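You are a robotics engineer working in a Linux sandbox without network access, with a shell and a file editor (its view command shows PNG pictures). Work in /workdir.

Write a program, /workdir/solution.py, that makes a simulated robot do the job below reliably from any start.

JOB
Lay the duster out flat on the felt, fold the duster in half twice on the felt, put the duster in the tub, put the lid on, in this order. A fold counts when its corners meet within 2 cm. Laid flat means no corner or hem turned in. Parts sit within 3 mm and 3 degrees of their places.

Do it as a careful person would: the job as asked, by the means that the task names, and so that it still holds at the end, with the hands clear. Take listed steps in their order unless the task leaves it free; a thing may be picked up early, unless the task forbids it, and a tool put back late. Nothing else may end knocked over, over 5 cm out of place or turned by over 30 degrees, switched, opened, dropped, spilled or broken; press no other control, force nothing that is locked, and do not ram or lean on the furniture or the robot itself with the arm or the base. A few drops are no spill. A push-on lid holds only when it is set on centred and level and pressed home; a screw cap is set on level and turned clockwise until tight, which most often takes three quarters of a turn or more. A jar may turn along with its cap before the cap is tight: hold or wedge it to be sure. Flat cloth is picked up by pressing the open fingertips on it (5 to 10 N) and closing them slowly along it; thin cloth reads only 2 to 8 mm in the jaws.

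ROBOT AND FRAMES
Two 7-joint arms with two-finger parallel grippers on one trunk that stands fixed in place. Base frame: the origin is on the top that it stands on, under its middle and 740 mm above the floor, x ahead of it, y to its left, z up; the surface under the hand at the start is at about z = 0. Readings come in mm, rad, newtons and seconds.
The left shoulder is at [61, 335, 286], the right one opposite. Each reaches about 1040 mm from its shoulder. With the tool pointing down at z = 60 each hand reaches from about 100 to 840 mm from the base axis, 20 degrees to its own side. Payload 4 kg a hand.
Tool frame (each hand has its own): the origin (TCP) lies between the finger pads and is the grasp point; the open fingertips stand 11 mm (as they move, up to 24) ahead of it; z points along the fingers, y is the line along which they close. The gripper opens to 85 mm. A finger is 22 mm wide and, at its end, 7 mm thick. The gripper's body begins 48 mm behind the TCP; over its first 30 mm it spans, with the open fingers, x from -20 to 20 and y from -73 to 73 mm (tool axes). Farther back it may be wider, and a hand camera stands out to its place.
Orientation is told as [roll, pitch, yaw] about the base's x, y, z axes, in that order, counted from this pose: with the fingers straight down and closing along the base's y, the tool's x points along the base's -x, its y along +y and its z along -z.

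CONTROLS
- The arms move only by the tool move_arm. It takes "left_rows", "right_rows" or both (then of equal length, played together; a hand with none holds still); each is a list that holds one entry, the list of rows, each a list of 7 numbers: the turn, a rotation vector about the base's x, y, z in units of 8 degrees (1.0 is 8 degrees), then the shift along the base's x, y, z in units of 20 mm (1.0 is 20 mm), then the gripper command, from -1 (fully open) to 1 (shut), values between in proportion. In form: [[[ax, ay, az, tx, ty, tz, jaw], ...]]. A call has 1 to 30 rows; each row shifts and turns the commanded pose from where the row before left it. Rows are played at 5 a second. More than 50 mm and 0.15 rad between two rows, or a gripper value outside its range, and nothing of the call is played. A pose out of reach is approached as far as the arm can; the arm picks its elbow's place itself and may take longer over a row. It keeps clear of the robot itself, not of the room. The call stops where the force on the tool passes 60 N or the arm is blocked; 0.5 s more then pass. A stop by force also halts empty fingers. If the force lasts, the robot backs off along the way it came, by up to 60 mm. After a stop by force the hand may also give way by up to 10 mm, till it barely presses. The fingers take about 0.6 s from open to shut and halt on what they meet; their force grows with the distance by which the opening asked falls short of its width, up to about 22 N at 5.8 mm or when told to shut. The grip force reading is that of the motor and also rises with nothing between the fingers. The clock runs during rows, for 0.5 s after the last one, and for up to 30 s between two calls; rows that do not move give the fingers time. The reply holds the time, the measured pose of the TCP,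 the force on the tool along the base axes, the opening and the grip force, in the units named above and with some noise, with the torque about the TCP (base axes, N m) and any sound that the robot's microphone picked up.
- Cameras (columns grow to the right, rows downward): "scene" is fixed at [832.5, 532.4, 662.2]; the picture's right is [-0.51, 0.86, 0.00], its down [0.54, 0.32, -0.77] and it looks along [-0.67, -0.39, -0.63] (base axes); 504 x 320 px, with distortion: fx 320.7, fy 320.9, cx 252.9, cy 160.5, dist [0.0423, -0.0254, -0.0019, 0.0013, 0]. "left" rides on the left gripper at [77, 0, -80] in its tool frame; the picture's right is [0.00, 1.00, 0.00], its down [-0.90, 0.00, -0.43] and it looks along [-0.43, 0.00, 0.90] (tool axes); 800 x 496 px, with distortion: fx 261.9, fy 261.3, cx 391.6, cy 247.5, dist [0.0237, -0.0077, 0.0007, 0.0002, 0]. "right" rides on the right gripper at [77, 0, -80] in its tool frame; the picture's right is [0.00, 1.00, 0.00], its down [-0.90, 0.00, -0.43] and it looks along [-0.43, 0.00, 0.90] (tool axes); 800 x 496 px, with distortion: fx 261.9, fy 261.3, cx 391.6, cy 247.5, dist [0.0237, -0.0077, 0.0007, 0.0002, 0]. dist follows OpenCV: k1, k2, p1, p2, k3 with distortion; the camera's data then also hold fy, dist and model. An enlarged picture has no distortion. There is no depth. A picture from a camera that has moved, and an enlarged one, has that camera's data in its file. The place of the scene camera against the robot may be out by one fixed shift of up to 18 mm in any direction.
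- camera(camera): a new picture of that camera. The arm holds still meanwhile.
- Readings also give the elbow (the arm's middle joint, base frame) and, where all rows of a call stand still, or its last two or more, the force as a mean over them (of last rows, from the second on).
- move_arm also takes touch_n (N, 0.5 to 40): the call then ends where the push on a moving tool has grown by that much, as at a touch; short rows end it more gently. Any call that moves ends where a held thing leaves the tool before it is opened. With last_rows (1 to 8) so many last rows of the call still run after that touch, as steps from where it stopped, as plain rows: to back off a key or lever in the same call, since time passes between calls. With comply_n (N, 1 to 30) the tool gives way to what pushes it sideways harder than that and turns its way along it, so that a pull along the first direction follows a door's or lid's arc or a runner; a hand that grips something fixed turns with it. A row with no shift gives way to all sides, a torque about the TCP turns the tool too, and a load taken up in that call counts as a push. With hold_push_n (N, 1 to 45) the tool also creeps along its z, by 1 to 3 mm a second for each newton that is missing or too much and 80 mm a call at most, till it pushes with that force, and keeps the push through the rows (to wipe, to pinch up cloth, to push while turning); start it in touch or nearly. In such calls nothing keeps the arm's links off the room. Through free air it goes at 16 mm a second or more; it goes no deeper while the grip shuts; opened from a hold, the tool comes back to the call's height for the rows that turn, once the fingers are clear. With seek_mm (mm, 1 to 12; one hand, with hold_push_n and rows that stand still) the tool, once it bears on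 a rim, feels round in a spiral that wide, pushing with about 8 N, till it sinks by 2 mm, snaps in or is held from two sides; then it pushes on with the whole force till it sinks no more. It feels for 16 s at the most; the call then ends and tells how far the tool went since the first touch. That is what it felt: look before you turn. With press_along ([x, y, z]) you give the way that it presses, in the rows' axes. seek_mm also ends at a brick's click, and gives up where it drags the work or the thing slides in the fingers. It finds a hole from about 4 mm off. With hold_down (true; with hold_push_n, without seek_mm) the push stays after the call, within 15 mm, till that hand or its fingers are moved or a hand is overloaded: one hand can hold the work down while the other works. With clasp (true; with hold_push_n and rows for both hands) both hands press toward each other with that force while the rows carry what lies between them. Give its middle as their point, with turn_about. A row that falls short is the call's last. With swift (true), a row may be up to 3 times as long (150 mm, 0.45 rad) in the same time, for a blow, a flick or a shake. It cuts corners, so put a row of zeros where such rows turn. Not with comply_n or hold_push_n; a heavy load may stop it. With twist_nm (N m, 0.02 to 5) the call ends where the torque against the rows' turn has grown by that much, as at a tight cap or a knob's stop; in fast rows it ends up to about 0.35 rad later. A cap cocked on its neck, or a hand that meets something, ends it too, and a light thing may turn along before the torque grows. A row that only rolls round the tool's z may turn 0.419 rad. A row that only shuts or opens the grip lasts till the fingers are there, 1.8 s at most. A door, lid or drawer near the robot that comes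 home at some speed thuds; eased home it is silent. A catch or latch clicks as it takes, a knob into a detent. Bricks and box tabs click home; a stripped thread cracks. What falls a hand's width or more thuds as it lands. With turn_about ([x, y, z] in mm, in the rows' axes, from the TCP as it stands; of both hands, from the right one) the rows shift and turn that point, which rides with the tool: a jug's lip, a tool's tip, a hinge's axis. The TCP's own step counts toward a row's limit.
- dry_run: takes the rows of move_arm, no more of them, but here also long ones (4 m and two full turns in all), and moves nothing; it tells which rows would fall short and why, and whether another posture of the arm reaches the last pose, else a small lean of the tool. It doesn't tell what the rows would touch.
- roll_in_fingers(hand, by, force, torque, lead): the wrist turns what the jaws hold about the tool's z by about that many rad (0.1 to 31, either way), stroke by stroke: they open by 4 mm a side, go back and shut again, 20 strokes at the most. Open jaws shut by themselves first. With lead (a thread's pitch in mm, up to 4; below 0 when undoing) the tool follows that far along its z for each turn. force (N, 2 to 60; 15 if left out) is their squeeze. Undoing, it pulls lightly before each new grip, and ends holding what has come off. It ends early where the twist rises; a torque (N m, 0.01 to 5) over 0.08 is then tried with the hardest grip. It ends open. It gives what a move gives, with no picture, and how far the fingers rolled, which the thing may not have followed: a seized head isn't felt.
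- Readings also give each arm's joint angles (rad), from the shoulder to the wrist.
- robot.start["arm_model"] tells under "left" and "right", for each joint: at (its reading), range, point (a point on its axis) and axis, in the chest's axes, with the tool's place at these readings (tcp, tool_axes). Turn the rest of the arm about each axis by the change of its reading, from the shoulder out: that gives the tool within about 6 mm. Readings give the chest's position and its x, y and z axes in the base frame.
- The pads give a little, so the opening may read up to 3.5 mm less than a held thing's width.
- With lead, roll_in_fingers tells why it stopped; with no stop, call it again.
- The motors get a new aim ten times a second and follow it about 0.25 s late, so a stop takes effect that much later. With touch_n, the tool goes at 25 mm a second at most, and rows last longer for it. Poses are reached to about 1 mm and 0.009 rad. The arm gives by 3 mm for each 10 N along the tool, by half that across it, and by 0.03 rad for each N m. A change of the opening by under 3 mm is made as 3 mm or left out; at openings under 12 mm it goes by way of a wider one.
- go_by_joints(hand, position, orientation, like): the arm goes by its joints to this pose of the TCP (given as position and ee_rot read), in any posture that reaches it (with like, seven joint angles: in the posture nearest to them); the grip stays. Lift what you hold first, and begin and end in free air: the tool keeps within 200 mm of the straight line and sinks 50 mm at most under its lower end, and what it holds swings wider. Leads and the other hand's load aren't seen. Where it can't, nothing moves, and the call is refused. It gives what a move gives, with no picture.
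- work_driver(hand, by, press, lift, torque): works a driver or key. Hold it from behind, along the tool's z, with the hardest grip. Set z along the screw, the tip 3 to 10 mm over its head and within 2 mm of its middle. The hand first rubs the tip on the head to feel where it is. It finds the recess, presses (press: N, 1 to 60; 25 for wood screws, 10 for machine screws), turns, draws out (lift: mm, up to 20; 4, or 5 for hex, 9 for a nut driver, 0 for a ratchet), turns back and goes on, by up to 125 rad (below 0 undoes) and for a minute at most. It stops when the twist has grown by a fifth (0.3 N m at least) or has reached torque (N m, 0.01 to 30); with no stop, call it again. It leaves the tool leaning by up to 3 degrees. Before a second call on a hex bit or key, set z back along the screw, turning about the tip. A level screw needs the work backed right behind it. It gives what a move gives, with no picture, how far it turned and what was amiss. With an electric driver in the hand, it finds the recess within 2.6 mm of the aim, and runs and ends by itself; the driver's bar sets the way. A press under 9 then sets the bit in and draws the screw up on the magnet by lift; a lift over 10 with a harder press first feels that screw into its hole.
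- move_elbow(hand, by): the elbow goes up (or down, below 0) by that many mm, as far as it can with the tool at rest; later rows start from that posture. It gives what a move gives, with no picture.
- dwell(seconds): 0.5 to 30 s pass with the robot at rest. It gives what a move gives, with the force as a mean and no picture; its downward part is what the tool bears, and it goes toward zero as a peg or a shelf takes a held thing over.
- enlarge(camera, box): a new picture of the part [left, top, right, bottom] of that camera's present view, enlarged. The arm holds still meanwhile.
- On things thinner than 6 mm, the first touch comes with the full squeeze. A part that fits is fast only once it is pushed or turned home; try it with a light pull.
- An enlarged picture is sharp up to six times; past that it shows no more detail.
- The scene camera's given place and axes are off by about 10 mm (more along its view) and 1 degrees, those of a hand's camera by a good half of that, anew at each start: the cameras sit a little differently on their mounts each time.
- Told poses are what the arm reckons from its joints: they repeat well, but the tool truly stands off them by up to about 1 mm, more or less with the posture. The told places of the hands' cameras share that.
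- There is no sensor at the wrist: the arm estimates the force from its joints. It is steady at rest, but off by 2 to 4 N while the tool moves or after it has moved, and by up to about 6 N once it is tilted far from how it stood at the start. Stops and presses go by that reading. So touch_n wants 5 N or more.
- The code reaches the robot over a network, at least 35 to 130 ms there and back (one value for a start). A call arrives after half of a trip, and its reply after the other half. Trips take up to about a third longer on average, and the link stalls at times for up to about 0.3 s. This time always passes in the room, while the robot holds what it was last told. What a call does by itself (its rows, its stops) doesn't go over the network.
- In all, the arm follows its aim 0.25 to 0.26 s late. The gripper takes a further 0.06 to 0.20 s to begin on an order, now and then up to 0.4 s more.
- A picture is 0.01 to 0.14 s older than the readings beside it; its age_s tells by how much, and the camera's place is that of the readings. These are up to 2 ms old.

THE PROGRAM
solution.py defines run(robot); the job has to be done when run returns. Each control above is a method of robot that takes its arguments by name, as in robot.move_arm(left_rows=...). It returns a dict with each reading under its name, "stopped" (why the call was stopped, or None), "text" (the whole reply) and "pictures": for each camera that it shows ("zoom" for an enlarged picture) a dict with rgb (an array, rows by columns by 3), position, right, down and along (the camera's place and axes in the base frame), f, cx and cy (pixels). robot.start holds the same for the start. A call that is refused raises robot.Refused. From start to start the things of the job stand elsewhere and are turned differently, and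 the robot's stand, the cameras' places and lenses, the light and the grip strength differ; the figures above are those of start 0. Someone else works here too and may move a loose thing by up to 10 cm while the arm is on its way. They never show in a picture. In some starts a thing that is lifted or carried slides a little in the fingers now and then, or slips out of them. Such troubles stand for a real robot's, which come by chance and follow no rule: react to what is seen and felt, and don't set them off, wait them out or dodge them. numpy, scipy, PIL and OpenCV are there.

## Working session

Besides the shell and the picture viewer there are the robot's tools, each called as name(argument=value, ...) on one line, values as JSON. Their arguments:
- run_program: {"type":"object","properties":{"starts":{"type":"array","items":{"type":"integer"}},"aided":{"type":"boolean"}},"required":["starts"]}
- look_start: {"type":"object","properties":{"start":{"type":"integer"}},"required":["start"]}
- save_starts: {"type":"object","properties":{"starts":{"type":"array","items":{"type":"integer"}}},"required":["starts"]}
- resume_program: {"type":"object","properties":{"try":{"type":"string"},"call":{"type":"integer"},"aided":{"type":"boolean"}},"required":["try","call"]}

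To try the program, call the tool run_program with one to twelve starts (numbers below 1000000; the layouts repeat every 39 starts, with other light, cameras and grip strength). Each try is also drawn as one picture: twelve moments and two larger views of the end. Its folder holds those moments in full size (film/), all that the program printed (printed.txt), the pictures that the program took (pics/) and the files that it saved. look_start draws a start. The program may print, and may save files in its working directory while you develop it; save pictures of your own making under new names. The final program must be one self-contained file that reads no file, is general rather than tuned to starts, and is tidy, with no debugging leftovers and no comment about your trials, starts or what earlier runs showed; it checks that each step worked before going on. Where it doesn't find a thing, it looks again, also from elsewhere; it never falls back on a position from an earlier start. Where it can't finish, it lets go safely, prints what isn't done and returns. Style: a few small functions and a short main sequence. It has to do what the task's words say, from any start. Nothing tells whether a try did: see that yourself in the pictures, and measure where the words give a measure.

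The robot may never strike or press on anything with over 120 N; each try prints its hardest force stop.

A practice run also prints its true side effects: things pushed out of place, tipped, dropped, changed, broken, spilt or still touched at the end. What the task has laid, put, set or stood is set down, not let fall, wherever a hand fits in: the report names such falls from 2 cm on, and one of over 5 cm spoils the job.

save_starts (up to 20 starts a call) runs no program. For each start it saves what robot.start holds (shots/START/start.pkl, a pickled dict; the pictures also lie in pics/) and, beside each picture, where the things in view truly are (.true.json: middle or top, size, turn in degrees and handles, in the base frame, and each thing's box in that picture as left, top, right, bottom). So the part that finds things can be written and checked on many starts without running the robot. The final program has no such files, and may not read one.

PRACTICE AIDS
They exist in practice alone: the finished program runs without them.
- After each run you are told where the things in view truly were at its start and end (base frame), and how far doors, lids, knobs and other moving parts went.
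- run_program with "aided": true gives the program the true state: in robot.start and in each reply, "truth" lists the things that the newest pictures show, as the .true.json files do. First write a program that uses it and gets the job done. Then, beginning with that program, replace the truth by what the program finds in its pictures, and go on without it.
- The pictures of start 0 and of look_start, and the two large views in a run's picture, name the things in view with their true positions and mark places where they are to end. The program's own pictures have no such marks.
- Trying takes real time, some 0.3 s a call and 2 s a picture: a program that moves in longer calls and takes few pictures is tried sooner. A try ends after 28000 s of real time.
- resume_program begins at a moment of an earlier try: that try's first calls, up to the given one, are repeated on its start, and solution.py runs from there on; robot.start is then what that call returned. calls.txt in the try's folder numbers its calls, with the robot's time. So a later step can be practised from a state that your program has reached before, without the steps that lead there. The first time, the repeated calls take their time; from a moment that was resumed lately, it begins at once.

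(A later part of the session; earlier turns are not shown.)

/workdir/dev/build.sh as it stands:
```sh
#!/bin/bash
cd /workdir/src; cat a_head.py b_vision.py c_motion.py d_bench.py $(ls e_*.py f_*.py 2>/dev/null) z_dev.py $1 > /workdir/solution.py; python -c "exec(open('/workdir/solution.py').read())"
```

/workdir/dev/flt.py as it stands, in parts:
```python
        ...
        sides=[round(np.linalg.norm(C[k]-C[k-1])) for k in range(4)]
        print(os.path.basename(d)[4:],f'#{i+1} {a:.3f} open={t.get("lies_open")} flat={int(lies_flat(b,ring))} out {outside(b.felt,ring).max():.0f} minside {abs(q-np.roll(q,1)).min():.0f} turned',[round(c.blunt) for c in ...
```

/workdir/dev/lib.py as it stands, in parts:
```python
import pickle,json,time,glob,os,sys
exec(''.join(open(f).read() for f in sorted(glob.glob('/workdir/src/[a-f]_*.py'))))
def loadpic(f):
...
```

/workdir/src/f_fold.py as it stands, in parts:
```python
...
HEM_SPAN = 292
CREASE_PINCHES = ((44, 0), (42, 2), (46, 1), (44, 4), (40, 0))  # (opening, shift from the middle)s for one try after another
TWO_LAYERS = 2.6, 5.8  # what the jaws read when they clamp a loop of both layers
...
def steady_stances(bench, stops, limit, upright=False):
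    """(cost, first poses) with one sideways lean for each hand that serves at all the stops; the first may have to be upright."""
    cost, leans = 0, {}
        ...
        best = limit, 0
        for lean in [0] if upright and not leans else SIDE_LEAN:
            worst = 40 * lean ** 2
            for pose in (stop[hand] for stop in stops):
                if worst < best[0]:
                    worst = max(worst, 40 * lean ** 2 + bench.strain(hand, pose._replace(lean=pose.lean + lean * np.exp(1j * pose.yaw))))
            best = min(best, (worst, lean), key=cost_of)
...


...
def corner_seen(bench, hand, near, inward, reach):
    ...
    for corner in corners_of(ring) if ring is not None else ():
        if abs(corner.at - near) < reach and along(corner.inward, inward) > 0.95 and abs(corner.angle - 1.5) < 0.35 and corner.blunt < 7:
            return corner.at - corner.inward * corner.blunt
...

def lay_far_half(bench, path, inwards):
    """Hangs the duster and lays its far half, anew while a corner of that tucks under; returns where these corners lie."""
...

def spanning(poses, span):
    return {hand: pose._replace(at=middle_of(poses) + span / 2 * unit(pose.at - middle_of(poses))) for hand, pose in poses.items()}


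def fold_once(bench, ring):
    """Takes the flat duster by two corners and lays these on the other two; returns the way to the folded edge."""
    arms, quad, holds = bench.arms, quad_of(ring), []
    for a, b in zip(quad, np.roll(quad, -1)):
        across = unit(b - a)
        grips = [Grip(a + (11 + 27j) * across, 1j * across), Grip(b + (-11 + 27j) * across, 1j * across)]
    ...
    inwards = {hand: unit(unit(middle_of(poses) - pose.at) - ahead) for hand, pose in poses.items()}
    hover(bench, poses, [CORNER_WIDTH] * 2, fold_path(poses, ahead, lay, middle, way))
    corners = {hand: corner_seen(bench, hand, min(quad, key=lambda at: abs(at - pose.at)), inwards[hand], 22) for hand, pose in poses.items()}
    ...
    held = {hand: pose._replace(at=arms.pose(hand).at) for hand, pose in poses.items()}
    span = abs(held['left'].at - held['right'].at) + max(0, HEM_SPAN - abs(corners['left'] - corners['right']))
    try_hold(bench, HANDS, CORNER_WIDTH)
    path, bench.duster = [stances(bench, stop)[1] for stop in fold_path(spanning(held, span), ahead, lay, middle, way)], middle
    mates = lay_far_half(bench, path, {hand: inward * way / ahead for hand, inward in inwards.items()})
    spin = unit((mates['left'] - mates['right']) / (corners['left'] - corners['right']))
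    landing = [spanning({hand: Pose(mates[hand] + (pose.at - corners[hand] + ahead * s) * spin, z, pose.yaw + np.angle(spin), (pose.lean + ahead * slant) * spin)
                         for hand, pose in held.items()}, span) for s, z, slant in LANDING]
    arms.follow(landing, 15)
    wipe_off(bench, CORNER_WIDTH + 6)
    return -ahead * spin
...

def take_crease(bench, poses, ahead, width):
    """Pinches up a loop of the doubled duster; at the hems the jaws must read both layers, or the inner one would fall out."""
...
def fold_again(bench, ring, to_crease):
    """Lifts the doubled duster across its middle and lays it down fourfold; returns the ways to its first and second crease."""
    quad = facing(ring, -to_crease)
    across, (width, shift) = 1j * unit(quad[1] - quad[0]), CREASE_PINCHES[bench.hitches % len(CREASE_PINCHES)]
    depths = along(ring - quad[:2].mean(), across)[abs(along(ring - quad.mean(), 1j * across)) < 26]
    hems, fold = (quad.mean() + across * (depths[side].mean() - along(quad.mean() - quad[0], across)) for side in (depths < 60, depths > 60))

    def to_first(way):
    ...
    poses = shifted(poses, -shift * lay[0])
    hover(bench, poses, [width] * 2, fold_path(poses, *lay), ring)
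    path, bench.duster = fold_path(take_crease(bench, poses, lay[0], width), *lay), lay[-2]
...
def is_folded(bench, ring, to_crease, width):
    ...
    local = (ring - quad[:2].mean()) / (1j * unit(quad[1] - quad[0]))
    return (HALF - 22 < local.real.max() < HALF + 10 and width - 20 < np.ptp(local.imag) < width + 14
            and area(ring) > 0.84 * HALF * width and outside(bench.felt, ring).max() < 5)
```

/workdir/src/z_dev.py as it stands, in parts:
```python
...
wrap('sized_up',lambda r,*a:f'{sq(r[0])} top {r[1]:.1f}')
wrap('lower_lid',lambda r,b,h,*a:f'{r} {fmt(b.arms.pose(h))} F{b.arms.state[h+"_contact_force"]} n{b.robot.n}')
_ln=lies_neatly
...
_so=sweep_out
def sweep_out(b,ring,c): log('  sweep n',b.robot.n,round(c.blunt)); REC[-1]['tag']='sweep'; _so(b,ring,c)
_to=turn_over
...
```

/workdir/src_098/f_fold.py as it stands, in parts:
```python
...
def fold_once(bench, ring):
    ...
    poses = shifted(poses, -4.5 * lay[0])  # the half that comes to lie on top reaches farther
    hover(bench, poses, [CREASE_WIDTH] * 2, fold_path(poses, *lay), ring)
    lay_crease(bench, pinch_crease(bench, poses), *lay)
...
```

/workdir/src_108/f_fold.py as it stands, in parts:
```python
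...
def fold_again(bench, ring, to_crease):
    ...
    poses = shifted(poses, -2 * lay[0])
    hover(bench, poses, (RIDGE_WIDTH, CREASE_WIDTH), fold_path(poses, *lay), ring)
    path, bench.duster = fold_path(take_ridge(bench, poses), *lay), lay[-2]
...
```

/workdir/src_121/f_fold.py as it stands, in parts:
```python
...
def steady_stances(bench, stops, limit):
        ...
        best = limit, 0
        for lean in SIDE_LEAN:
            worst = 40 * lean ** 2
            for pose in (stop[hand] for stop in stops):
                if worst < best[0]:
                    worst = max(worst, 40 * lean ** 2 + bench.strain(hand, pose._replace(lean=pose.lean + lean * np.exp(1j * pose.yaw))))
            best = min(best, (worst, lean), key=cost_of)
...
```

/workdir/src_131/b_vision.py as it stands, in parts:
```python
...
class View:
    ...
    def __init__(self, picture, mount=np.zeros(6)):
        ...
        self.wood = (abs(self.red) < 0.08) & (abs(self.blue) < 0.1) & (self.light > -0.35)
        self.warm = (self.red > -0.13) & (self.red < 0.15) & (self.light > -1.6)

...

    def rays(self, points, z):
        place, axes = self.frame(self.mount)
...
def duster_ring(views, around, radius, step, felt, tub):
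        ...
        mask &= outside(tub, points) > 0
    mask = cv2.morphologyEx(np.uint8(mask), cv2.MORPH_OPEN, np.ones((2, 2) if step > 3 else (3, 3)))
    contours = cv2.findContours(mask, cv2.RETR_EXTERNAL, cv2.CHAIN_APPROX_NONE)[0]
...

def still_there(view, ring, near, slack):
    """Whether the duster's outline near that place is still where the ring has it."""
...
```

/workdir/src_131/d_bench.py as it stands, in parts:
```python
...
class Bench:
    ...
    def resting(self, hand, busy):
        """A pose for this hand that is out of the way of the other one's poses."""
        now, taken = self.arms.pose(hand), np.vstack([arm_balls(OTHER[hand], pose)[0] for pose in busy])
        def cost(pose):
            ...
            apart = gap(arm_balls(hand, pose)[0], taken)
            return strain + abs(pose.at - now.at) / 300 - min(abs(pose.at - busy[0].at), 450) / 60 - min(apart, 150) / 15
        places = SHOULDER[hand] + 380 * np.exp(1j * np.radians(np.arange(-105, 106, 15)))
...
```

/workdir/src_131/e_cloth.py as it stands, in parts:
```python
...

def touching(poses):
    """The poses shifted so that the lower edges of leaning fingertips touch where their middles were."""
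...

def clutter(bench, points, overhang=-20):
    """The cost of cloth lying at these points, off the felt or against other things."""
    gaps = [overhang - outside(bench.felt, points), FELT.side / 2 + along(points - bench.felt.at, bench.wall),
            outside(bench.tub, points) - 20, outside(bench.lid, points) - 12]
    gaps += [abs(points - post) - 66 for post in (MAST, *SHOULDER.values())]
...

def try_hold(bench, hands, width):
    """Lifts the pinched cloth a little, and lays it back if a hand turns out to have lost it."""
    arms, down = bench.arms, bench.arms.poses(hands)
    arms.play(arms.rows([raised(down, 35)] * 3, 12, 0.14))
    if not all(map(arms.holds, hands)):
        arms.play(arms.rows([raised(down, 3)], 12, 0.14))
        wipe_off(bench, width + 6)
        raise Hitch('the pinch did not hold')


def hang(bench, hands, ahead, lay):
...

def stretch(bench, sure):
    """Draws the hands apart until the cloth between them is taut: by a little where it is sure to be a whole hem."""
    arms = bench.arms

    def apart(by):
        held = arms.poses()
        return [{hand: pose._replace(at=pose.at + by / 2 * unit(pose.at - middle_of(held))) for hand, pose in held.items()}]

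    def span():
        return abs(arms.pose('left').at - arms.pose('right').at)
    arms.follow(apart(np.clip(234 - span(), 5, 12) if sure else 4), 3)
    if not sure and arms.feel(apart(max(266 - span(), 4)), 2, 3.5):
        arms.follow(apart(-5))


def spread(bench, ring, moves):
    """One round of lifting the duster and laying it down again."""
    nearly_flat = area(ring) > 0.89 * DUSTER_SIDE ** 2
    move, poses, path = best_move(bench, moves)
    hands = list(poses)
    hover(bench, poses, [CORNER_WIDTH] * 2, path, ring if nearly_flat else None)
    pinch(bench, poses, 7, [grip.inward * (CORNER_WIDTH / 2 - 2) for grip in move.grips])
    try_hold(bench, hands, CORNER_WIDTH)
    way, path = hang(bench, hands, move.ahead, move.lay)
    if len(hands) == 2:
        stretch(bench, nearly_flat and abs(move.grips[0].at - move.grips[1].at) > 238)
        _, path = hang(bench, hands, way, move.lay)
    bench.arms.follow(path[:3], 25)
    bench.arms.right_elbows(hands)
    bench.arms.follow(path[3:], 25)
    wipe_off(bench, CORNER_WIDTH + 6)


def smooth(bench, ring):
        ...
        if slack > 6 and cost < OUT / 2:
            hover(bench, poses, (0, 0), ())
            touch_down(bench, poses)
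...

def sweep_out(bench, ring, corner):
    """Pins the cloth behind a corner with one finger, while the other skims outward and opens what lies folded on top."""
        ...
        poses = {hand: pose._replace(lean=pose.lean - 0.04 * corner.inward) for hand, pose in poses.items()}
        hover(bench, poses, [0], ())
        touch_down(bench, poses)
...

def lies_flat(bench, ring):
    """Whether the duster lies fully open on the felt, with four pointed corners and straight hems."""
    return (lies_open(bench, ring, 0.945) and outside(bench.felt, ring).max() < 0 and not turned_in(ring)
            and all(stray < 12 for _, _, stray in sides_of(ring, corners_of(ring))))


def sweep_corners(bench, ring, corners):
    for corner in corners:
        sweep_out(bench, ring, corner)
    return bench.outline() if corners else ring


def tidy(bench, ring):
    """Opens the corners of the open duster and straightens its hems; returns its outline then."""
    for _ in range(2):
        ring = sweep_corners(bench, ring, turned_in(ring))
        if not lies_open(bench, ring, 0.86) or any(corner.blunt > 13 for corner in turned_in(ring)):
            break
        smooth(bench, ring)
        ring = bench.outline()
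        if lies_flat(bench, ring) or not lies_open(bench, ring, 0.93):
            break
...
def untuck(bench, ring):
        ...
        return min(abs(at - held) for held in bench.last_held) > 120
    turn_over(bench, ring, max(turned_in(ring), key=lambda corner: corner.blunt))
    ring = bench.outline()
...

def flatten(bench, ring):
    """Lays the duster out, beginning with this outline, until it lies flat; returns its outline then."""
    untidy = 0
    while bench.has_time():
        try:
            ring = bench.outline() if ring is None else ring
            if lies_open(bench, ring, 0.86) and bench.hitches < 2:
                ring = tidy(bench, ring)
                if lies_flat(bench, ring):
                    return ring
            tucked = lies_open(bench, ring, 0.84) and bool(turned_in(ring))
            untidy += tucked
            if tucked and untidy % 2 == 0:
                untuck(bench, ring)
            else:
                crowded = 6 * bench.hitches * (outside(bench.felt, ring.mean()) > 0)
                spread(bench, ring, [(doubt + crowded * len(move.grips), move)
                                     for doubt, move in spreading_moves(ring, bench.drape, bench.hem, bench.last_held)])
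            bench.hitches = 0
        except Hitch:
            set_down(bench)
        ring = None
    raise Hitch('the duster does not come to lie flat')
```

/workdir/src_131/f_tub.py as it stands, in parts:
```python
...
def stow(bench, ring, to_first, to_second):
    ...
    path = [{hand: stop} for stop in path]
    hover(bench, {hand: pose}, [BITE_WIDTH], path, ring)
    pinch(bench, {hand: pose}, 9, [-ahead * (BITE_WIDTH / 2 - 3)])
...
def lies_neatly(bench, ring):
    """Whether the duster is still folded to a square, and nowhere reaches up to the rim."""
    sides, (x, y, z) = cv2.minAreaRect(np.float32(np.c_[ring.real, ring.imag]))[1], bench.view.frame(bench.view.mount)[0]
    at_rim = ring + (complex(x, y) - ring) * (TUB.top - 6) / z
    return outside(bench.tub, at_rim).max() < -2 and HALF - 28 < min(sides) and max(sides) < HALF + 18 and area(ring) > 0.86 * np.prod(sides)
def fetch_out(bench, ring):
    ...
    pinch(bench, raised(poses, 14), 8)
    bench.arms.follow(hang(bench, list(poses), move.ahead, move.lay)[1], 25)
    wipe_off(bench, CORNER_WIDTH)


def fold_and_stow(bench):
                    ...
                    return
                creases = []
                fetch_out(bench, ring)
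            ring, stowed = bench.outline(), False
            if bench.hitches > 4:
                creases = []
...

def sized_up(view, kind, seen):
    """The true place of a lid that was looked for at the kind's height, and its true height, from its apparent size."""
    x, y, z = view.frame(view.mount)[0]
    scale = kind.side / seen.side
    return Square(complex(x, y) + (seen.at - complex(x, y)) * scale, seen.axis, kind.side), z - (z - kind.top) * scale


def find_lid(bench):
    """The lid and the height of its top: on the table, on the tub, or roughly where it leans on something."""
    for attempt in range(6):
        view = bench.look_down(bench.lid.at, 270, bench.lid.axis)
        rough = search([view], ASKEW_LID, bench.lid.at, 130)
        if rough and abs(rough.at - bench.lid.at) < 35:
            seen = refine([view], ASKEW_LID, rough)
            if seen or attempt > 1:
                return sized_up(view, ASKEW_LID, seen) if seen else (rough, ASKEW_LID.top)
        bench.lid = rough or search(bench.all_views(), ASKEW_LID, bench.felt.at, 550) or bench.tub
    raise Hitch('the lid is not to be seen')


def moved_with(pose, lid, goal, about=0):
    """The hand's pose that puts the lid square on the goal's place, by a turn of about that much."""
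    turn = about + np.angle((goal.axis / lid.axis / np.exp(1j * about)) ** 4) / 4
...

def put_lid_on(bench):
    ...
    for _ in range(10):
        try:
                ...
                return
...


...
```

View /workdir/view/m.png

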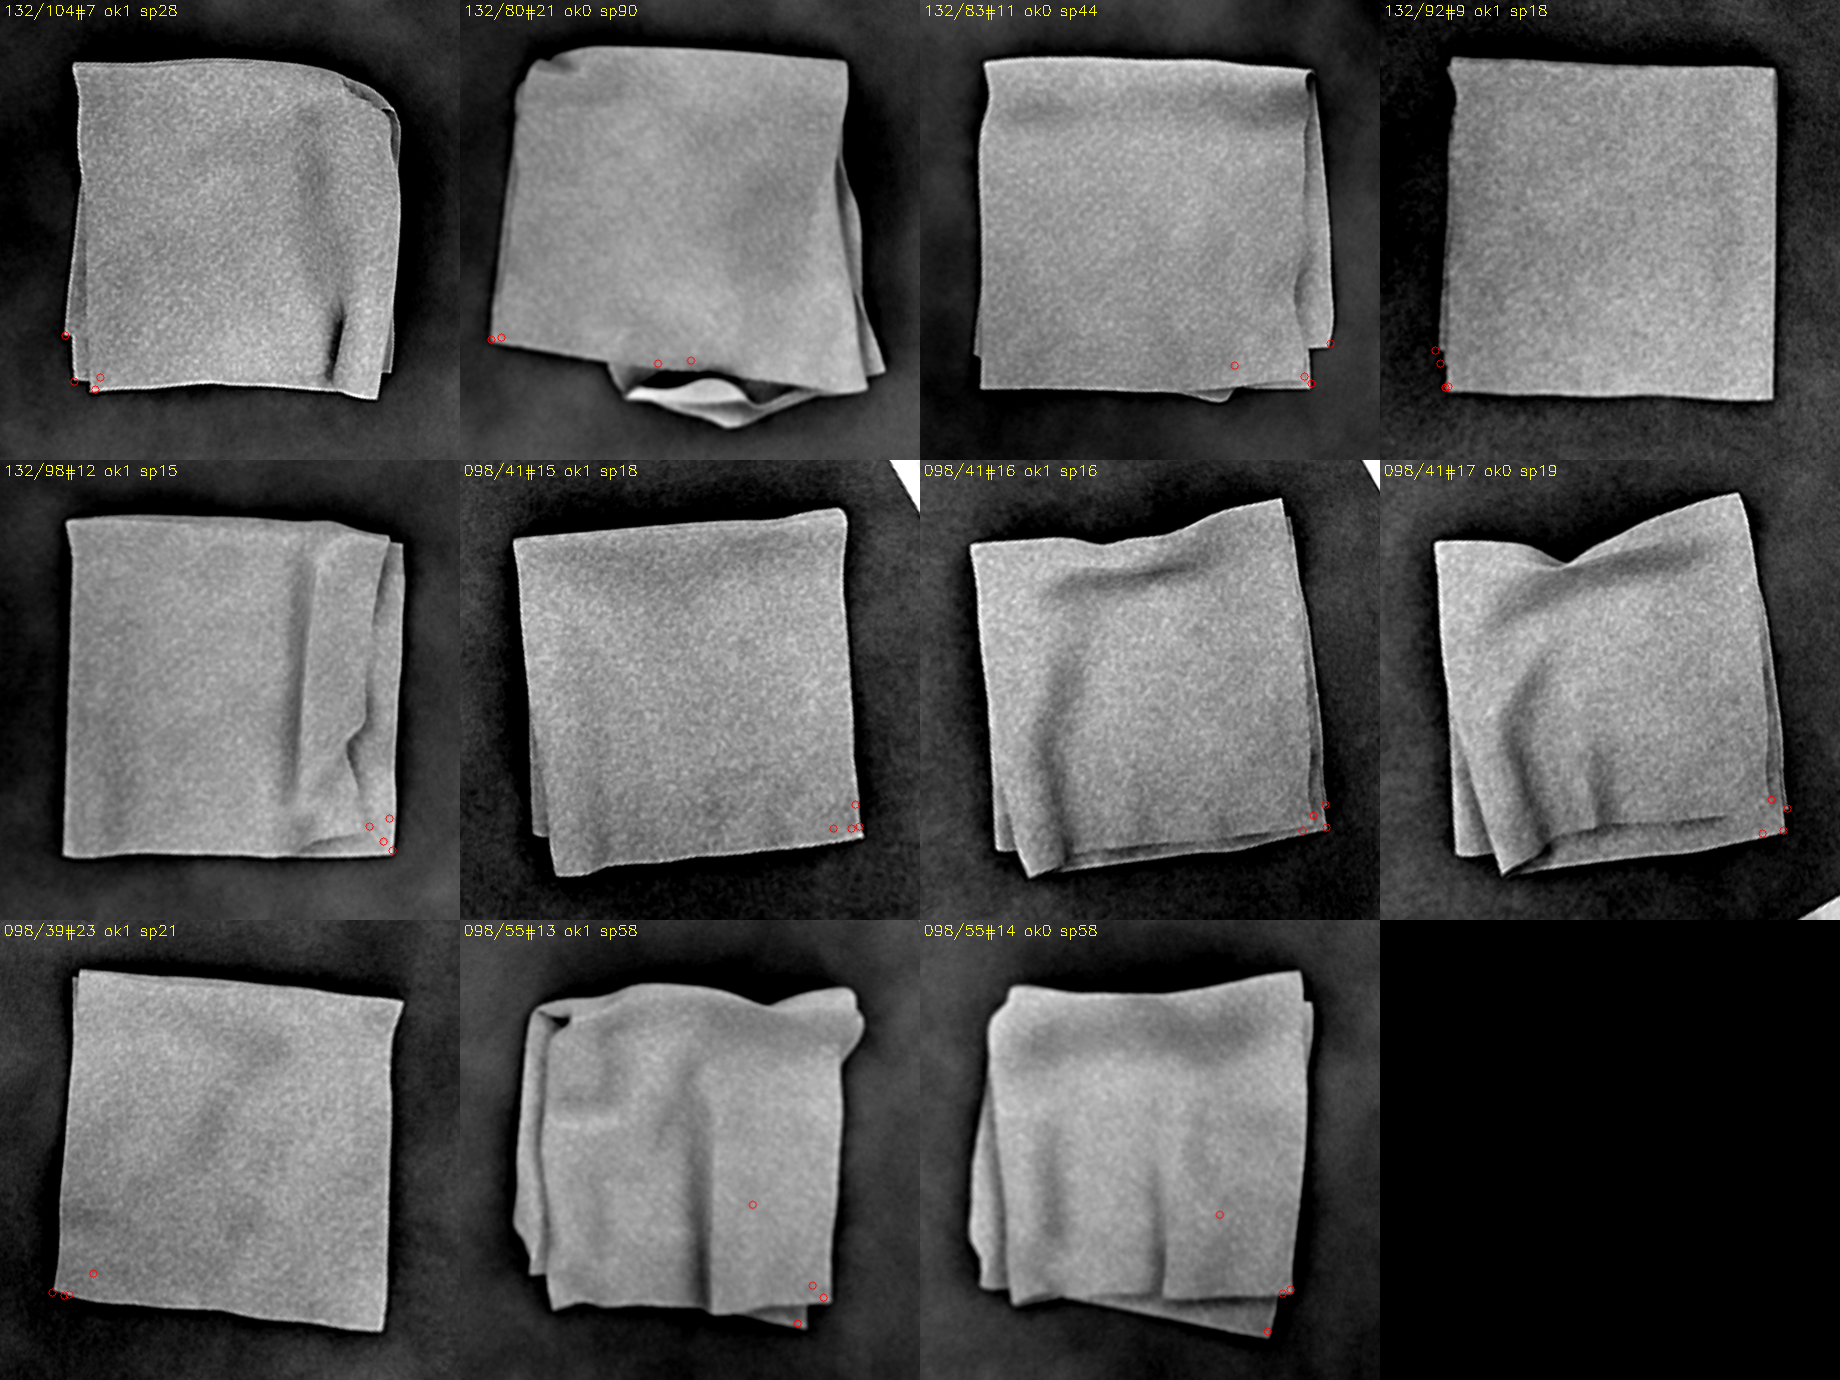

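```bash
cd /workdir; cat > /tmp/ed.py <<'EOF'
import re
def sub(f,a,b,n=1):
    p='/workdir/src/'+f+'.py'; s=open(p).read(); assert s.count(a)>=1,(f,a); assert n!=1 or s.count(a)==1,(f,a,s.count(a)); open(p,'w').write(s.replace(a,b))
def func(f,name,new):
    p='/workdir/src/'+f+'.py'; s=open(p).read(); m=re.search(r'^def '+name+r'\(.*?(?=^\S|\Z)',s[:],re.S|re.M)
    i=s.index('\ndef '+name+'(')+1; m=re.search(r'\n\n\n(?=\S)',s[i:]); j=i+m.start() if m else len(s.rstrip('\n'))
    open(p,'w').write(s[:i]+new.strip('\n')+s[j:] if new.strip() else s[:i]+s[j+3:])
EOF
cp /tmp/ed.py dev/ed.py; cat > /tmp/e1.py <<'EOF'
exec(open('/workdir/dev/ed.py').read())
# vision
sub('b_vision',"self.warm = (self.red > -0.13) & (self.red < 0.15) & (self.light > -1.6)","self.warm = ((self.red > -0.13) | (self.rgb[..., 0] > 240)) & (self.red < 0.15) & (self.light > -1.6)")
sub('b_vision','''    def rays(self, points, z):''','''    def eye(self):
        """The place on the table under the camera, and the camera's height."""
        x, y, z = self.frame(self.mount)[0]
        return complex(x, y), z

    def rays(self, points, z):''')
sub('b_vision','''    mask = cv2.morphologyEx(np.uint8(mask)''','''    return ring_of(mask, points, step)


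def ring_of(mask, points, step):
    """The outline of the largest patch in a mask over these points."""
    mask = cv2.morphologyEx(np.uint8(mask)''')
func('b_vision','still_there','''
def still_there(view, ring, slack):
    """Whether the duster's outline, where the view looks down on it steeply, is still where the ring has it."""
    outward, (foot, height) = -1j * unit(np.roll(ring, -3) - np.roll(ring, 3)), view.eye()
    points = ring + outward * np.array([[-slack], [slack]])
    inner, outer = view.read(view.blue < -0.16, points, 2) > 0.5
    clear = (view.read(view.light > -1, points, 2).min(0) > 0.9) & (abs(ring - foot) < 1.1 * height)
    return ((~inner | outer) & clear).sum() <= 0.3 * clear.sum() + 5
''')
# bench
sub('d_bench','''            return strain + abs(pose.at - now.at) / 300 - min''','''            off_table = max(0, along(self.felt.at - pose.at, self.wall) - 100) / 25
            return strain + off_table + abs(pose.at - now.at) / 300 - min''')
sub('d_bench',"that is out of the way of the other one's poses.","that is over the table and out of the way of the other one's poses.")
# cloth
sub('e_cloth',"def clutter(bench, points, overhang=-20):","def clutter(bench, points, overhang=-14):")
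sub('e_cloth',"outside(bench.tub, points) - 20,","outside(bench.tub, points) - 26,")
func('e_cloth','hover','''
def hover(bench, poses, width, then=(), ring=None):
    """Takes the fingers, opened so wide, over their places; with a ring, sees that the duster still lies so."""
    if not width:
        bench.arms.set_jaws(poses, 0)
    bench.arms.jaws.update(dict.fromkeys(poses, width))
    bench.go({hand: backed_off(pose, 70) for hand, pose in poses.items()}, then)
    for hand in poses if ring is not None and bench.hitches < 2 else ():
        if not still_there(bench.picture(hand), ring, 12 if hand in bench.mounts else 24):
            raise Hitch('the duster has been moved')
''')
func('e_cloth','try_hold','''
def try_hold(bench, hands, width):
    """Lifts the pinched cloth a little, and lays it back if a hand turns out to have too little of it."""
    arms, down = bench.arms, bench.arms.poses(hands)
    arms.play(arms.rows([raised(down, 35)] * 3, 12, 0.14))
    if min(arms.state[hand + '_opening'] for hand in hands) < (1.3 if bench.hitches < 2 else 0.5):
        arms.play(arms.rows([raised(down, 3)], 12, 0.14))
        wipe_off(bench, width + 6)
        raise Hitch('the pinch did not hold')
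''')
sub('e_cloth','''def touching(poses):''','''def spanning(poses, span):
    return {hand: pose._replace(at=middle_of(poses) + span / 2 * unit(pose.at - middle_of(poses))) for hand, pose in poses.items()}


def span_of(poses):
    return abs(poses['left'].at - poses['right'].at)


def touching(poses):''')
func('f_fold','spanning','')
func('e_cloth','stretch','''
def stretch(bench, sure):
    """Draws the hands apart until the cloth between them is taut: by a little where it is sure to be a whole hem."""
    arms = bench.arms

    def apart(by):
        return [spanning(arms.poses(), span_of(arms.poses()) + by)]
    arms.follow(apart(np.clip(234 - span_of(arms.poses()), 5, 12) if sure else 4), 3)
    if not sure and arms.feel(apart(max(266 - span_of(arms.poses()), 4)), 2, 3.5):
        arms.follow(apart(-5))


def draw_down(bench, path):
    """Lays the hanging duster along the path and lets go."""
    bench.arms.follow(path[:3], 25)
    bench.arms.right_elbows(path[0])
    bench.arms.follow(path[3:], 25)
    wipe_off(bench, CORNER_WIDTH + 6)
''')
func('e_cloth','spread','''
def spread(bench, ring, moves):
    """One round of lifting the duster and laying it down again."""
    nearly_flat = area(ring) > 0.89 * DUSTER_SIDE ** 2
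    move, poses, path = best_move(bench, moves)
    hover(bench, poses, CORNER_WIDTH, path, ring if nearly_flat else None)
    pinch(bench, poses, 7, [grip.inward * (CORNER_WIDTH / 2 - 2) for grip in move.grips])
    try_hold(bench, poses, CORNER_WIDTH)
    way, path = hang(bench, poses, move.ahead, move.lay)
    if len(poses) == 2:
        stretch(bench, nearly_flat and abs(move.grips[0].at - move.grips[1].at) > 238)
        widened = span_of(bench.arms.poses()) - span_of(path[0])
        path = [spanning(stop, span_of(stop) + widened) for stop in path]
        if widened > 20 or not bench.arms.can_follow(path):
            path = hang(bench, HANDS, way, move.lay)[1]
    draw_down(bench, path)
''')
sub('e_cloth',"hover(bench, poses, (0, 0), ())","hover(bench, poses, 0)")
sub('e_cloth',"hover(bench, poses, [0], ())","hover(bench, poses, 0)")
sub('e_cloth',"[CREASE_WIDTH] * 2","CREASE_WIDTH")
func('e_cloth','turned_in','''
def tips_of(ring):
    """The four corners of the open duster, each with the place that it would have if it were pointed."""
    quad, tips = quad_of(ring), []
    for index, (before, corner, after) in enumerate(zip(np.roll(quad, 1), quad, np.roll(quad, -1))):
        inward = unit(unit(before - corner) + unit(after - corner))
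        depth = along(ring - corner, inward)
        width = np.ptp(along(ring[depth < depth.min() + 8], 1j * inward))
        tips.append(Corner(corner, inward, 2 * np.arctan(width / 16), depth.min(), index))
    return tips


def turned_in(ring):
    return [tip for tip in tips_of(ring) if tip.blunt > 10 or tip.angle > 2.19]
''')
sub('e_cloth',"def sweep_out(bench, ring, corner):","def sweep_out(bench, corner):")
sub('e_cloth',"38, 80)","38, 68)")
func('e_cloth','lies_open','''
def lies_open(bench, ring, share, overhang=25):
    """Whether the duster lies on the felt as a square that covers this share of its full size."""
    quad = quad_of(ring)
    return (area(ring) > share * DUSTER_SIDE ** 2 and outside(bench.felt, ring).max() < overhang
            and abs(quad - np.roll(quad, 1)).min() > (share - 0.01) * DUSTER_SIDE)
''')
func('e_cloth','lies_flat','''
def lies_flat(bench, ring):
    """Whether the duster lies fully open on the felt, with four pointed corners and straight hems."""
    return (lies_open(bench, ring, 0.952, 8) and not turned_in(ring)
            and all(stray < 16 for _, _, stray in sides_of(ring, corners_of(ring))))
''')
func('e_cloth','sweep_corners','''
def sweep_corners(bench, ring, corners):
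    for corner in corners:
        sweep_out(bench, corner)
    return bench.outline() if corners else ring
''')
func('e_cloth','tidy','''
def tidy(bench, ring):
    """Opens the corners of the open duster and straightens its hems, as far as that is needed; returns its outline then."""
    ring = sweep_corners(bench, ring, turned_in(ring))
    if lies_open(bench, ring, 0.9, 8) and not lies_flat(bench, ring) and all(tip.blunt < 13 for tip in tips_of(ring)):
        smooth(bench, ring)
        ring = bench.outline()
    return ring
''')
sub('e_cloth',"max(turned_in(ring), key","max(tips_of(ring), key")
func('e_cloth','flatten','''
def flatten(bench, ring):
    """Lays the duster out, beginning with this outline, until it lies flat; returns its outline then."""
    stubborn = 0
    while bench.has_time():
        try:
            ring = bench.outline() if ring is None else ring
            if lies_open(bench, ring, 0.88) and bench.hitches < 2:
                ring = tidy(bench, ring)
                if lies_flat(bench, ring):
                    return ring
                stubborn += 2 if turned_in(ring) else 1
            elif lies_open(bench, ring, 0.83):
                stubborn += 1
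            if stubborn > 1 and lies_open(bench, ring, 0.83) and not bench.hitches:
                stubborn = 0
                untuck(bench, ring)
            else:
                crowded = 6 * bench.hitches * (outside(bench.felt, ring.mean()) > 0)
                spread(bench, ring, [(doubt + crowded * len(move.grips), move)
                                     for doubt, move in spreading_moves(ring, bench.drape, bench.hem, bench.last_held)])
            bench.hitches = 0
        except Hitch:
            set_down(bench)
        ring = None
    raise Hitch('the duster does not come to lie flat')
''')
# folds
sub('f_fold',"CREASE_PINCHES = ((44, 0), (42, 2), (46, 1), (44, 4), (40, 0))","CREASE_PINCHES = ((44, 6), (42, 7), (46, 5), (44, 3), (40, 6))")
sub('f_fold','''the first may have to be upright."""''','''the first may better be upright."""''')
sub('f_fold','''        for lean in [0] if upright and not leans else SIDE_LEAN:
            worst = 40 * lean ** 2
            for pose in (stop[hand] for stop in stops):
                if worst < best[0]:
                    worst = max(worst, 40 * lean ** 2 + bench''','''        for lean in SIDE_LEAN:
            worst = least = 40 * lean ** 2 + (6 if upright and lean and not leans else 0)
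            for pose in (stop[hand] for stop in stops):
                if worst < best[0]:
                    worst = max(worst, least + bench''')
sub('f_fold',"along(corner.inward, inward) > 0.95 and abs(corner.angle - 1.5) < 0.35 and corner.blunt < 7","along(corner.inward, inward) > 0.9 and 0.9 < corner.angle < 2 and corner.blunt < 11")
func('f_fold','lay_far_half','''
def lay_far_half(bench, path, way, inwards):
    """Hangs the duster and lays its far half, anew while a corner of that tucks under; returns where these corners lie."""
    for _ in range(3):
        bench.arms.follow(path[:4])
        bench.arms.right_elbows(HANDS)
        bench.arms.follow(path[4:-1], 25)
        with suppress(Hitch):
            return {hand: corner_seen(bench, hand, path[-1][hand].at - 43 * inward, inward, 70) for hand, inward in inwards.items()}
        path = path[5:2:-1] + path[3:]
    bench.arms.follow(path[:3])
    draw_down(bench, hang(bench, HANDS, way, bench.hem)[1])
    raise Hitch('a corner stays tucked under')


def landing(bench, hand, pose, way):
    """The hand's last poses in bringing a corner home that way, with as much slant as the arm allows."""
    options = [[pose._replace(at=pose.at + way * s, z=z, lean=pose.lean + way * slant * share) for s, z, slant in LANDING]
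               for share in (1, 0.7, 0.4, 0)]
    return min(options, key=lambda poses: max(8, *(bench.strain(hand, stop) for stop in poses)))
''')
sub('f_fold',"[CORNER_WIDTH] * 2, fold_path","CORNER_WIDTH, fold_path")
sub('f_fold',"span = abs(held['left'].at - held['right'].at) + max","span = span_of(held) + max")
sub('f_fold',"lay_far_half(bench, path, {hand","lay_far_half(bench, path, way, {hand")
sub('f_fold','''    landing = [spanning({hand: Pose(mates[hand] + (pose.at - corners[hand] + ahead * s) * spin, z, pose.yaw + np.angle(spin), (pose.lean + ahead * slant) * spin)
                         for hand, pose in held.items()}, span) for s, z, slant in LANDING]
    arms.follow(landing, 15)
''','''    ends = spanning({hand: Pose(mates[hand] + (pose.at - corners[hand]) * spin, 0, pose.yaw + np.angle(spin), pose.lean * spin)
                     for hand, pose in held.items()}, span)
    arms.follow([dict(zip(ends, stop)) for stop in zip(*(landing(bench, *end, ahead * spin) for end in ends.items()))], 15)
''')
sub('f_fold','''def take_crease(''','''def middle_line(ring, to_crease):
    """The middles of the doubled duster's hems and of its folded edge."""
    quad = facing(ring, -to_crease)
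    axis = unit(quad[1] - quad[0])
    local, middles = (ring - quad[:2].mean()) / axis, []
    for depth in (22, HALF - 30):
        ends = local.real[abs(local.imag - depth) < 9]
        middle = (np.median(ends[ends < 0]) + np.median(ends[ends > 0])) / 2
        edge = local.imag[(abs(local.real - middle) < 26) & (abs(local.imag - depth) < 60)]
        middles.append(quad[:2].mean() + axis * complex(middle, edge.mean()))
    return middles


def take_crease(''')
sub('f_fold','''    quad = facing(ring, -to_crease)
    across, (width, shift) = 1j * unit(quad[1] - quad[0]), CREASE_PINCHES[bench.hitches % len(CREASE_PINCHES)]
    depths = along(ring - quad[:2].mean(), across)[abs(along(ring - quad.mean(), 1j * across)) < 26]
    hems, fold = (quad.mean() + across * (depths[side].mean() - along(quad.mean() - quad[0], across)) for side in (depths < 60, depths > 60))
''','''    hems, fold = middle_line(ring, to_crease)
    across, (width, shift) = unit(fold - hems), CREASE_PINCHES[bench.hitches % len(CREASE_PINCHES)]
''')
sub('f_fold',"[width] * 2, fold_path","width, fold_path")
sub('f_fold',"< width + 14","< width + (18 if width > HALF else 12)")
open('/workdir/src/f_fold.py','a').write('''

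def unfold(bench, ring, creases):
    """Lays the folded duster out again by the corners that lie away from its creases."""
    def creased(move):
        return sum(along(grip.at - ring.mean(), way) > 0 for grip in move.grips for way in creases)
    spread(bench, ring, [(doubt + 4 * creased(move), move) for doubt, move in spreading_moves(ring, bench.drape, bench.hem, [])])
''')
# tub
sub('f_tub',"[BITE_WIDTH], path","BITE_WIDTH, path",2)
sub('f_tub','''    sides, (x, y, z) = cv2.minAreaRect(np.float32(np.c_[ring.real, ring.imag]))[1], bench.view.frame(bench.view.mount)[0]
    at_rim = ring + (complex(x, y) - ring) * (TUB.top - 6) / z''','''    sides, (foot, height) = cv2.minAreaRect(np.float32(np.c_[ring.real, ring.imag]))[1], bench.view.eye()
    at_rim = ring + (foot - ring) * (TUB.top - 6) / height''')
sub('f_tub','''    bench.arms.follow(hang(bench, list(poses), move.ahead, move.lay)[1], 25)
    wipe_off(bench, CORNER_WIDTH)
''','''    draw_down(bench, hang(bench, poses, move.ahead, move.lay)[1])
''')
sub('f_tub','''            else:
                creases = []
                creases = [fold_once(bench, flatten(bench, ring))]
''','''            elif creases:
                creases, askew = [], creases
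                unfold(bench, ring, askew)
            else:
                creases = [fold_once(bench, flatten(bench, ring))]
''')
EOF
python /tmp/e1.py && bash dev/build.sh && grep -n "tub_contents\|ASKEW" src/*.py | head -20; cat dev/flt.py | head -20; ls runs/132_start104/pics | tail -30 | tr '\n' ' '; tail -30 runs/132_start104/log.txt | cut -c1-160
```

```text
src/f_tub.py:75:def tub_contents(bench):
src/f_tub.py:104:            ring = tub_contents(bench) if stowed else None
src/f_tub.py:132:ASKEW_LID = LID._replace(top=33)
src/f_tub.py:146:        rough = search([view], ASKEW_LID, bench.lid.at, 130)
src/f_tub.py:148:            seen = refine([view], ASKEW_LID, rough)
src/f_tub.py:150:                return sized_up(view, ASKEW_LID, seen) if seen else (rough, ASKEW_LID.top)
src/f_tub.py:151:        bench.lid = rough or search(bench.all_views(), ASKEW_LID, bench.felt.at, 550) or bench.tub
src/f_tub.py:182:        if not seen or abs(seen.at - lid.at) > (15 if top == ASKEW_LID.top else 5):
exec(open('/workdir/dev/lib.py').read())
for run in sys.argv[1:]:
  for d in sorted(glob.glob(f'/workdir/runs/{run}_start*')):
    try: b,R=load(os.path.basename(d)+'/')
    except Exception as e:
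        f=sorted(glob.glob(d+'/bench*.pkl'))
        if not f: continue
        dd=pickle.load(open(f[-1],'rb')); R=pickle.load(open(d+'/rec.pkl','rb'))
        class Rb: start={}
        b=Bench(Rb())
        for k,v in dd.items(): setattr(b,k,Square(*v) if k in('felt','tub','lid') else v)
    for i,r in enumerate(R):
        ring=r['ring']; a=area(ring)/297**2
        if a<0.9: continue
        q=quad_of(ring); t=r['truth']; C=np.array(t.get('own_corners',np.zeros((4,3))))
        sides=[round(np.linalg.norm(C[k]-C[k-1])) for k in range(4)]
        print(os.path.basename(d)[4:],f'#{i+1} {a:.3f} open={t.get("lies_open")} flat={int(lies_flat(b,ring))} out {outside(b.felt,ring).max():.0f} minside {abs(q-np.roll(q,1)).min():.0f} turned',[round(c.blunt) for c in turned_in(ring)],'stray',max([round(s) for _,_,s in sides_of(ring,corners_of(ring))]),'true',sides,[round(z) for z in C[:,2]],r.get('tag',''))
276_zoom.json 276_zoom.png 279_zoom.json 279_zoom.png 282_left.json 282_left.png 287_zoom.json 287_zoom.png 290_zoom.json 290_zoom.png 293_left.json 293_left.png 297_zoom.json 297_zoom.png 300_zoom.json 300_zoom.png 303_left.json 303_left.png 308_zoom.json 308_zoom.png 311_zoom.json 311_zoom.png 314_left.json 314_left.png 318_zoom.json 318_zoom.png 321_zoom.json 321_zoom.png 324_left.json 324_left.png [585]   sized_up (552.3,551.3 73.1 192.0) top 6.0 0s
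[589]   lid_plan left(552,551,8 y-270 l0) turn -0.08 1s
[594]   locate lid 6 (582.8,548.8 74.0 192.0) off 30.6 0s
[594] hitch: the lid has been moved ['run', 'run', 'put_lid_on', 'grip_knob'] 224
[599]   sized_up (552.1,550.9 73.2 192.0) top 5.6 0s
[604]   lid_plan left(552,551,8 y-270 l0) turn -0.08 1s
[608]   locate lid 6 (582.6,548.4 74.0 192.0) off 30.6 0s
[608] hitch: the lid has been moved ['run', 'run', 'put_lid_on', 'grip_knob'] 234
[614]   sized_up (552.1,551.0 73.2 192.0) top 5.9 0s
[618]   lid_plan left(552,551,8 y-270 l0) turn -0.08 1s
[621]   locate lid 6 (582.6,548.5 74.0 192.0) off 30.6 0s
[621] hitch: the lid has been moved ['run', 'run', 'put_lid_on', 'grip_knob'] 244
[626]   sized_up (552.2,551.1 73.2 192.0) top 6.0 0s
[629]   lid_plan left(552,551,8 y-270 l0) turn -0.08 1s
[633]   locate lid 6 (576.9,550.3 74.0 192.0) off 24.7 0s
[633] hitch: the lid has been moved ['run', 'run', 'put_lid_on', 'grip_knob'] 254
[636]   sized_up (552.2,551.3 73.2 192.0) top 6.0 0s
[640]   lid_plan left(552,551,8 y-270 l0) turn -0.08 1s
[643]   locate lid 6 (582.7,548.8 74.0 192.0) off 30.6 0s
[643] hitch: the lid has been moved ['run', 'run', 'put_lid_on', 'grip_knob'] 264
[647]   sized_up (551.7,550.6 73.2 192.0) top 5.1 0s
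[650]   lid_plan left(552,551,7 y-270 l0) turn -0.08 1s
[653]   locate lid 5 (582.2,548.1 74.0 192.0) off 30.6 0s
[653] hitch: the lid has been moved ['run', 'run', 'put_lid_on', 'grip_knob'] 274
[657]   sized_up (551.9,551.2 73.2 192.0) top 5.6 0s
[661]   lid_plan left(552,551,8 y-270 l0) turn -0.08 1s
[665]   locate lid 6 (582.4,548.7 74.0 192.0) off 30.6 0s
[665] hitch: the lid has been moved ['run', 'run', 'put_lid_on', 'grip_knob'] 284
[665] hitch: it does not go home ['<module>', 'run', 'run', 'put_lid_on'] 285
[665] end t 475.0 calls 285 [(0.23), (0.55), (0.93), (0.93), (0.95), (0.48), (0.24), (0.25)]
```

```bash
cd /workdir; cat > /tmp/e2.py <<'EOF'
exec(open('/workdir/dev/ed.py').read())
func('f_tub','sized_up','''
def sized_up(view, kind, seen):
    """The true place of a level lid that was looked for at the kind's height, and its true height, from its apparent size."""
    (foot, height), scale = view.eye(), kind.side / seen.side
    return Square(foot + (seen.at - foot) * scale, seen.axis, kind.side), height - (height - kind.top) * scale


def lid_pose(view, around):
    """The lid, the height of its top's middle and the way that it slopes up, from its four corners; None unless all are seen."""
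    points, (foot, height) = grid(around, 240, 1.2), view.eye()
    ring = ring_of(view.read(view.shows(LID), points, ASKEW_LID.top) > 0.5, points, 1.2)
    if ring is None:
        return None
    quad = quad_of(ring)

    def misses(x):
        corners = x[:3] + tilt(complex(*x[4:])).apply(xyz(LID.side / 2 * (1 + 1j) * QUARTERS * np.exp(1j * x[3]), 0))
        gaps = foot + (corners[:, :2] @ [1, 1j] - foot) * (height - ASKEW_LID.top) / (height - corners[:, 2]) - quad
        return np.r_[gaps.real, gaps.imag]
    fit = least_squares(misses, [*xyz(quad.mean(), ASKEW_LID.top), np.angle((quad[0] - quad.mean()) / (1 + 1j)), 0, 0])
    if abs(fit.fun).max() < 5:
        return Square(complex(*fit.x[:2]), np.exp(1j * fit.x[3]), LID.side), fit.x[2], complex(*fit.x[4:])
''')
func('f_tub','find_lid','''
def find_lid(bench):
    """The lid, the height of its top and its slope: on the table, on the tub, or leaning on something."""
    for _ in range(6):
        view = bench.look_down(bench.lid.at, 270, bench.lid.axis)
        lid, top, slope = lid_pose(view, bench.lid.at) or (None, 0, 0)
        if lid and abs(lid.at - bench.lid.at) < 35:
            kind = LID._replace(top=top)
            exact = abs(slope) < 0.06 and refine([view], kind, lid)
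            return (*sized_up(view, kind, exact), 0) if exact else (lid, top, slope)
        bench.lid = lid or search([view], ASKEW_LID, bench.lid.at, 130) or search(bench.all_views(), ASKEW_LID, bench.felt.at, 550) or bench.tub
    raise Hitch('the lid is not to be seen')
''')
func('f_tub','lid_plan','''
def lid_plan(bench, top, slope, goal):
    """The hand, its pose at the knob just over the lid's plate, and its turn for taking the lid to the goal."""
    lid, found = bench.lid, []
    for hand, heading, lean, quarter in product(HANDS, np.exp(1j * np.arange(12) * np.pi / 6), SIDE_LEAN, QUARTERS):
        turn = np.angle(goal.axis * quarter / lid.axis)
        if abs(turn) < 2:
            knob = Pose(lid.at - 12 * slope, top + 14 + 11 * abs(lean) + 20 * abs(slope), wound(hand, lid.at, np.angle(heading)), lean * heading)
            take = backed_off(knob, -12)
            put = moved_with(take, lid, goal, turn)
            strain = max(bench.strain(hand, pose._replace(z=110)) for pose in (take, between(take, put, 0.5), put))
            found.append((strain + 12 * lean ** 2 + abs(turn) / 2 + 25 * abs(along(slope, 1j * heading)), hand, take, turn))
    return min(found, key=cost_of)[1:]
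''')
func('f_tub','grip_knob','''
def grip_knob(bench, hand, take, top, slope):
    """Lowers the open fingers round the knob, while a level lid is seen to stay, and shuts them."""
    arms = bench.arms
    arms.jaws[hand] = 66
    bench.go({hand: backed_off(take, 55)})
    for back in (30, 0):
        seen = bench.lid if slope else locate(bench.picture(hand), LID._replace(top=top), bench.lid.at, 130)
        if not seen or abs(seen.at - bench.lid.at) > 5 + 4 * bench.hitches:
            raise Hitch('the lid has been moved')
        arms.feel([{hand: backed_off(take, back)}], 5, 9)
    arms.set_jaws([hand], KNOB + 6)
    arms.set_jaws([hand], 0)
    if abs(arms.state[hand + '_opening'] - KNOB) > 5:
        raise Hitch('the knob was missed')
''')
func('f_tub','lower_lid','''
def carry_lid(bench, hand, goal, turn, slope=0):
    pose = bench.arms.pose(hand)
    clear = pose._replace(z=max(pose.z + 10, 82) + 135 * abs(slope))
    bench.arms.follow([{hand: clear}, {hand: moved_with(clear, bench.lid, goal, turn)}], 20)
    bench.lid = goal


def press_lid_home(bench, hand):
    """Squares the held lid over the tub by sight and presses it down; tells whether it came to the height of its seat."""
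    arms, pose, view = bench.arms, bench.arms.pose(hand), bench.picture(hand)
    kind = LID._replace(top=pose.z - 3)
    lid, top = sized_up(view, kind, locate(view, kind, pose.at, 30) or bench.tub._replace(side=LID.side))
    home = moved_with(pose, lid, bench.tub)._replace(z=pose.z - top + SEATED_LID.top)
    arms.follow([{hand: home._replace(z=home.z + 14)}], 15)
    arms.feel([{hand: home._replace(z=home.z - 9)}], 3, 15)
    if 3.5 < arms.pose(hand).z - home.z < 10:
        arms.play({hand: [[0] * 6 + [1]] * 2}, hold_push_n=15, seek_mm=5, press_along=[0, 0, -1])
    return arms.holds(hand) and arms.pose(hand).z - home.z < 3.5
''')
func('f_tub','put_lid_on','''
def put_lid_on(bench):
    """Seats the lid on the tub; where it does not go home it is laid on the felt, and tub and lid are measured anew."""
    aside, seated = Square(bench.middle, bench.felt.axis, LID.side), False
    for bench.hitches in np.arange(14) // 3:
        with suppress(Hitch):
            bench.lid, top, slope = find_lid(bench)
            if seated and not slope and abs(top - SEATED_LID.top) < 5 and abs(bench.lid.at - bench.tub.at) < 15:
                return
            seated, on_table = False, top < 20 and not slope
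            if on_table:
                bench.tub = bench.measure(FULL_TUB, bench.tub)
            hand, take, turn = lid_plan(bench, top, slope, bench.tub if on_table else aside)
            grip_knob(bench, hand, take, top, slope)
            if on_table:
                carry_lid(bench, hand, bench.tub, turn)
                seated, turn = press_lid_home(bench, hand), 0
            if not seated:
                carry_lid(bench, hand, aside, turn, slope)
        let_go(bench)
    raise Hitch('it does not go home')
''')
sub('z_dev',"wrap('lower_lid'","wrap('lid_pose',lambda r,*a:r and f'{sq(r[0])} top {r[1]:.1f} slope {r[2]:.3f}')\nwrap('press_lid_home'")
sub('z_dev',"def sweep_out(b,ring,c): log('  sweep n',b.robot.n,round(c.blunt)); REC[-1]['tag']='sweep'; _so(b,ring,c)","def sweep_out(b,c): log('  sweep n',b.robot.n,round(c.blunt)); REC[-1]['tag']='sweep'; _so(b,c)")
EOF
python /tmp/e2.py && bash dev/build.sh; cat > /tmp/t.py <<'EOF'
exec(open('/workdir/dev/lib.py').read()); sys.path.insert(0,'/workdir/dev'); from picn import pic_of
for tr in ('132_start104','132_start92','132_start98'):
    b,R=load(tr); L=[l.split() for l in open(f'/workdir/runs/{tr}/calls.txt') if l.split()[0].isdigit()]
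    ns=[int(l[0]) for l in L if l[-1]=='enlarge' and int(l[0])>R[-1]['n']][:7]
    for n in ns:
        p=loadpic(pic_of(tr,n))
        for h,m in b.mounts.items():
            v=View(p,m); r=lid_pose(v,v.eye()[0]); print(tr,n,h,r and (sq(r[0]),round(r[1],1),np.round(r[2],3)))
            if r and abs(r[2])<0.06: k=LID._replace(top=r[1]); e=refine([v],k,r[0]); print('      ',e and (sq(sized_up(v,k,e)[0]),sized_up(v,k,e)[1]))
EOF
python /tmp/t.py; ls runs/132_start104; grep -a -h "lid middle" -r runs/132_start104/*.txt | tail -2 | cut -c1-900
```

```text
132_start104 177 left ('(512.7,619.5 -16.4 192.0)', np.float64(7.1), np.complex128(0.008+0.019j))
       ('(513.7,620.1 -16.4 192.0)', np.float64(9.414731436547243))
132_start104 180 left None
132_start104 195 left ('(552.5,559.7 -105.9 192.0)', np.float64(34.0), np.complex128(0.247-0.118j))
132_start104 198 left ('(552.9,560.4 -105.8 192.0)', np.float64(34.5), np.complex128(0.249-0.115j))
132_start104 201 left None
132_start104 208 left ('(553.0,560.3 -105.8 192.0)', np.float64(34.4), np.complex128(0.249-0.113j))
132_start104 211 left None
132_start92 202 left ('(497.6,596.9 -126.1 192.0)', np.float64(8.4), np.complex128(0.034-0.002j))
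       ('(498.9,596.8 -126.0 192.0)', np.float64(9.533000994788722))
132_start92 205 left None
132_start92 223 left ('(785.7,389.3 49.6 192.0)', np.float64(51.2), np.complex128(0.003+0.015j))
       ('(785.8,389.8 49.5 192.0)', np.float64(52.902194340989126))
132_start98 310 left ('(412.8,511.8 -100.5 192.0)', np.float64(7.9), np.complex128(0.017+0.009j))
       ('(413.9,512.4 -100.6 192.0)', np.float64(9.867511518375295))
132_start98 313 left None
132_start98 333 left ('(647.8,341.9 51.7 192.0)', np.float64(51.4), np.complex128(0.002+0.003j))
       ('(648.0,341.8 51.8 192.0)', np.float64(52.9401259316395))
bench119.pkl
bench138.pkl
bench154.pkl
bench23.pkl
bench54.pkl
bench75.pkl
bench94.pkl
calls.txt
film
film.png
log.txt
pics
printed.txt
rec.pkl
solution.py
```

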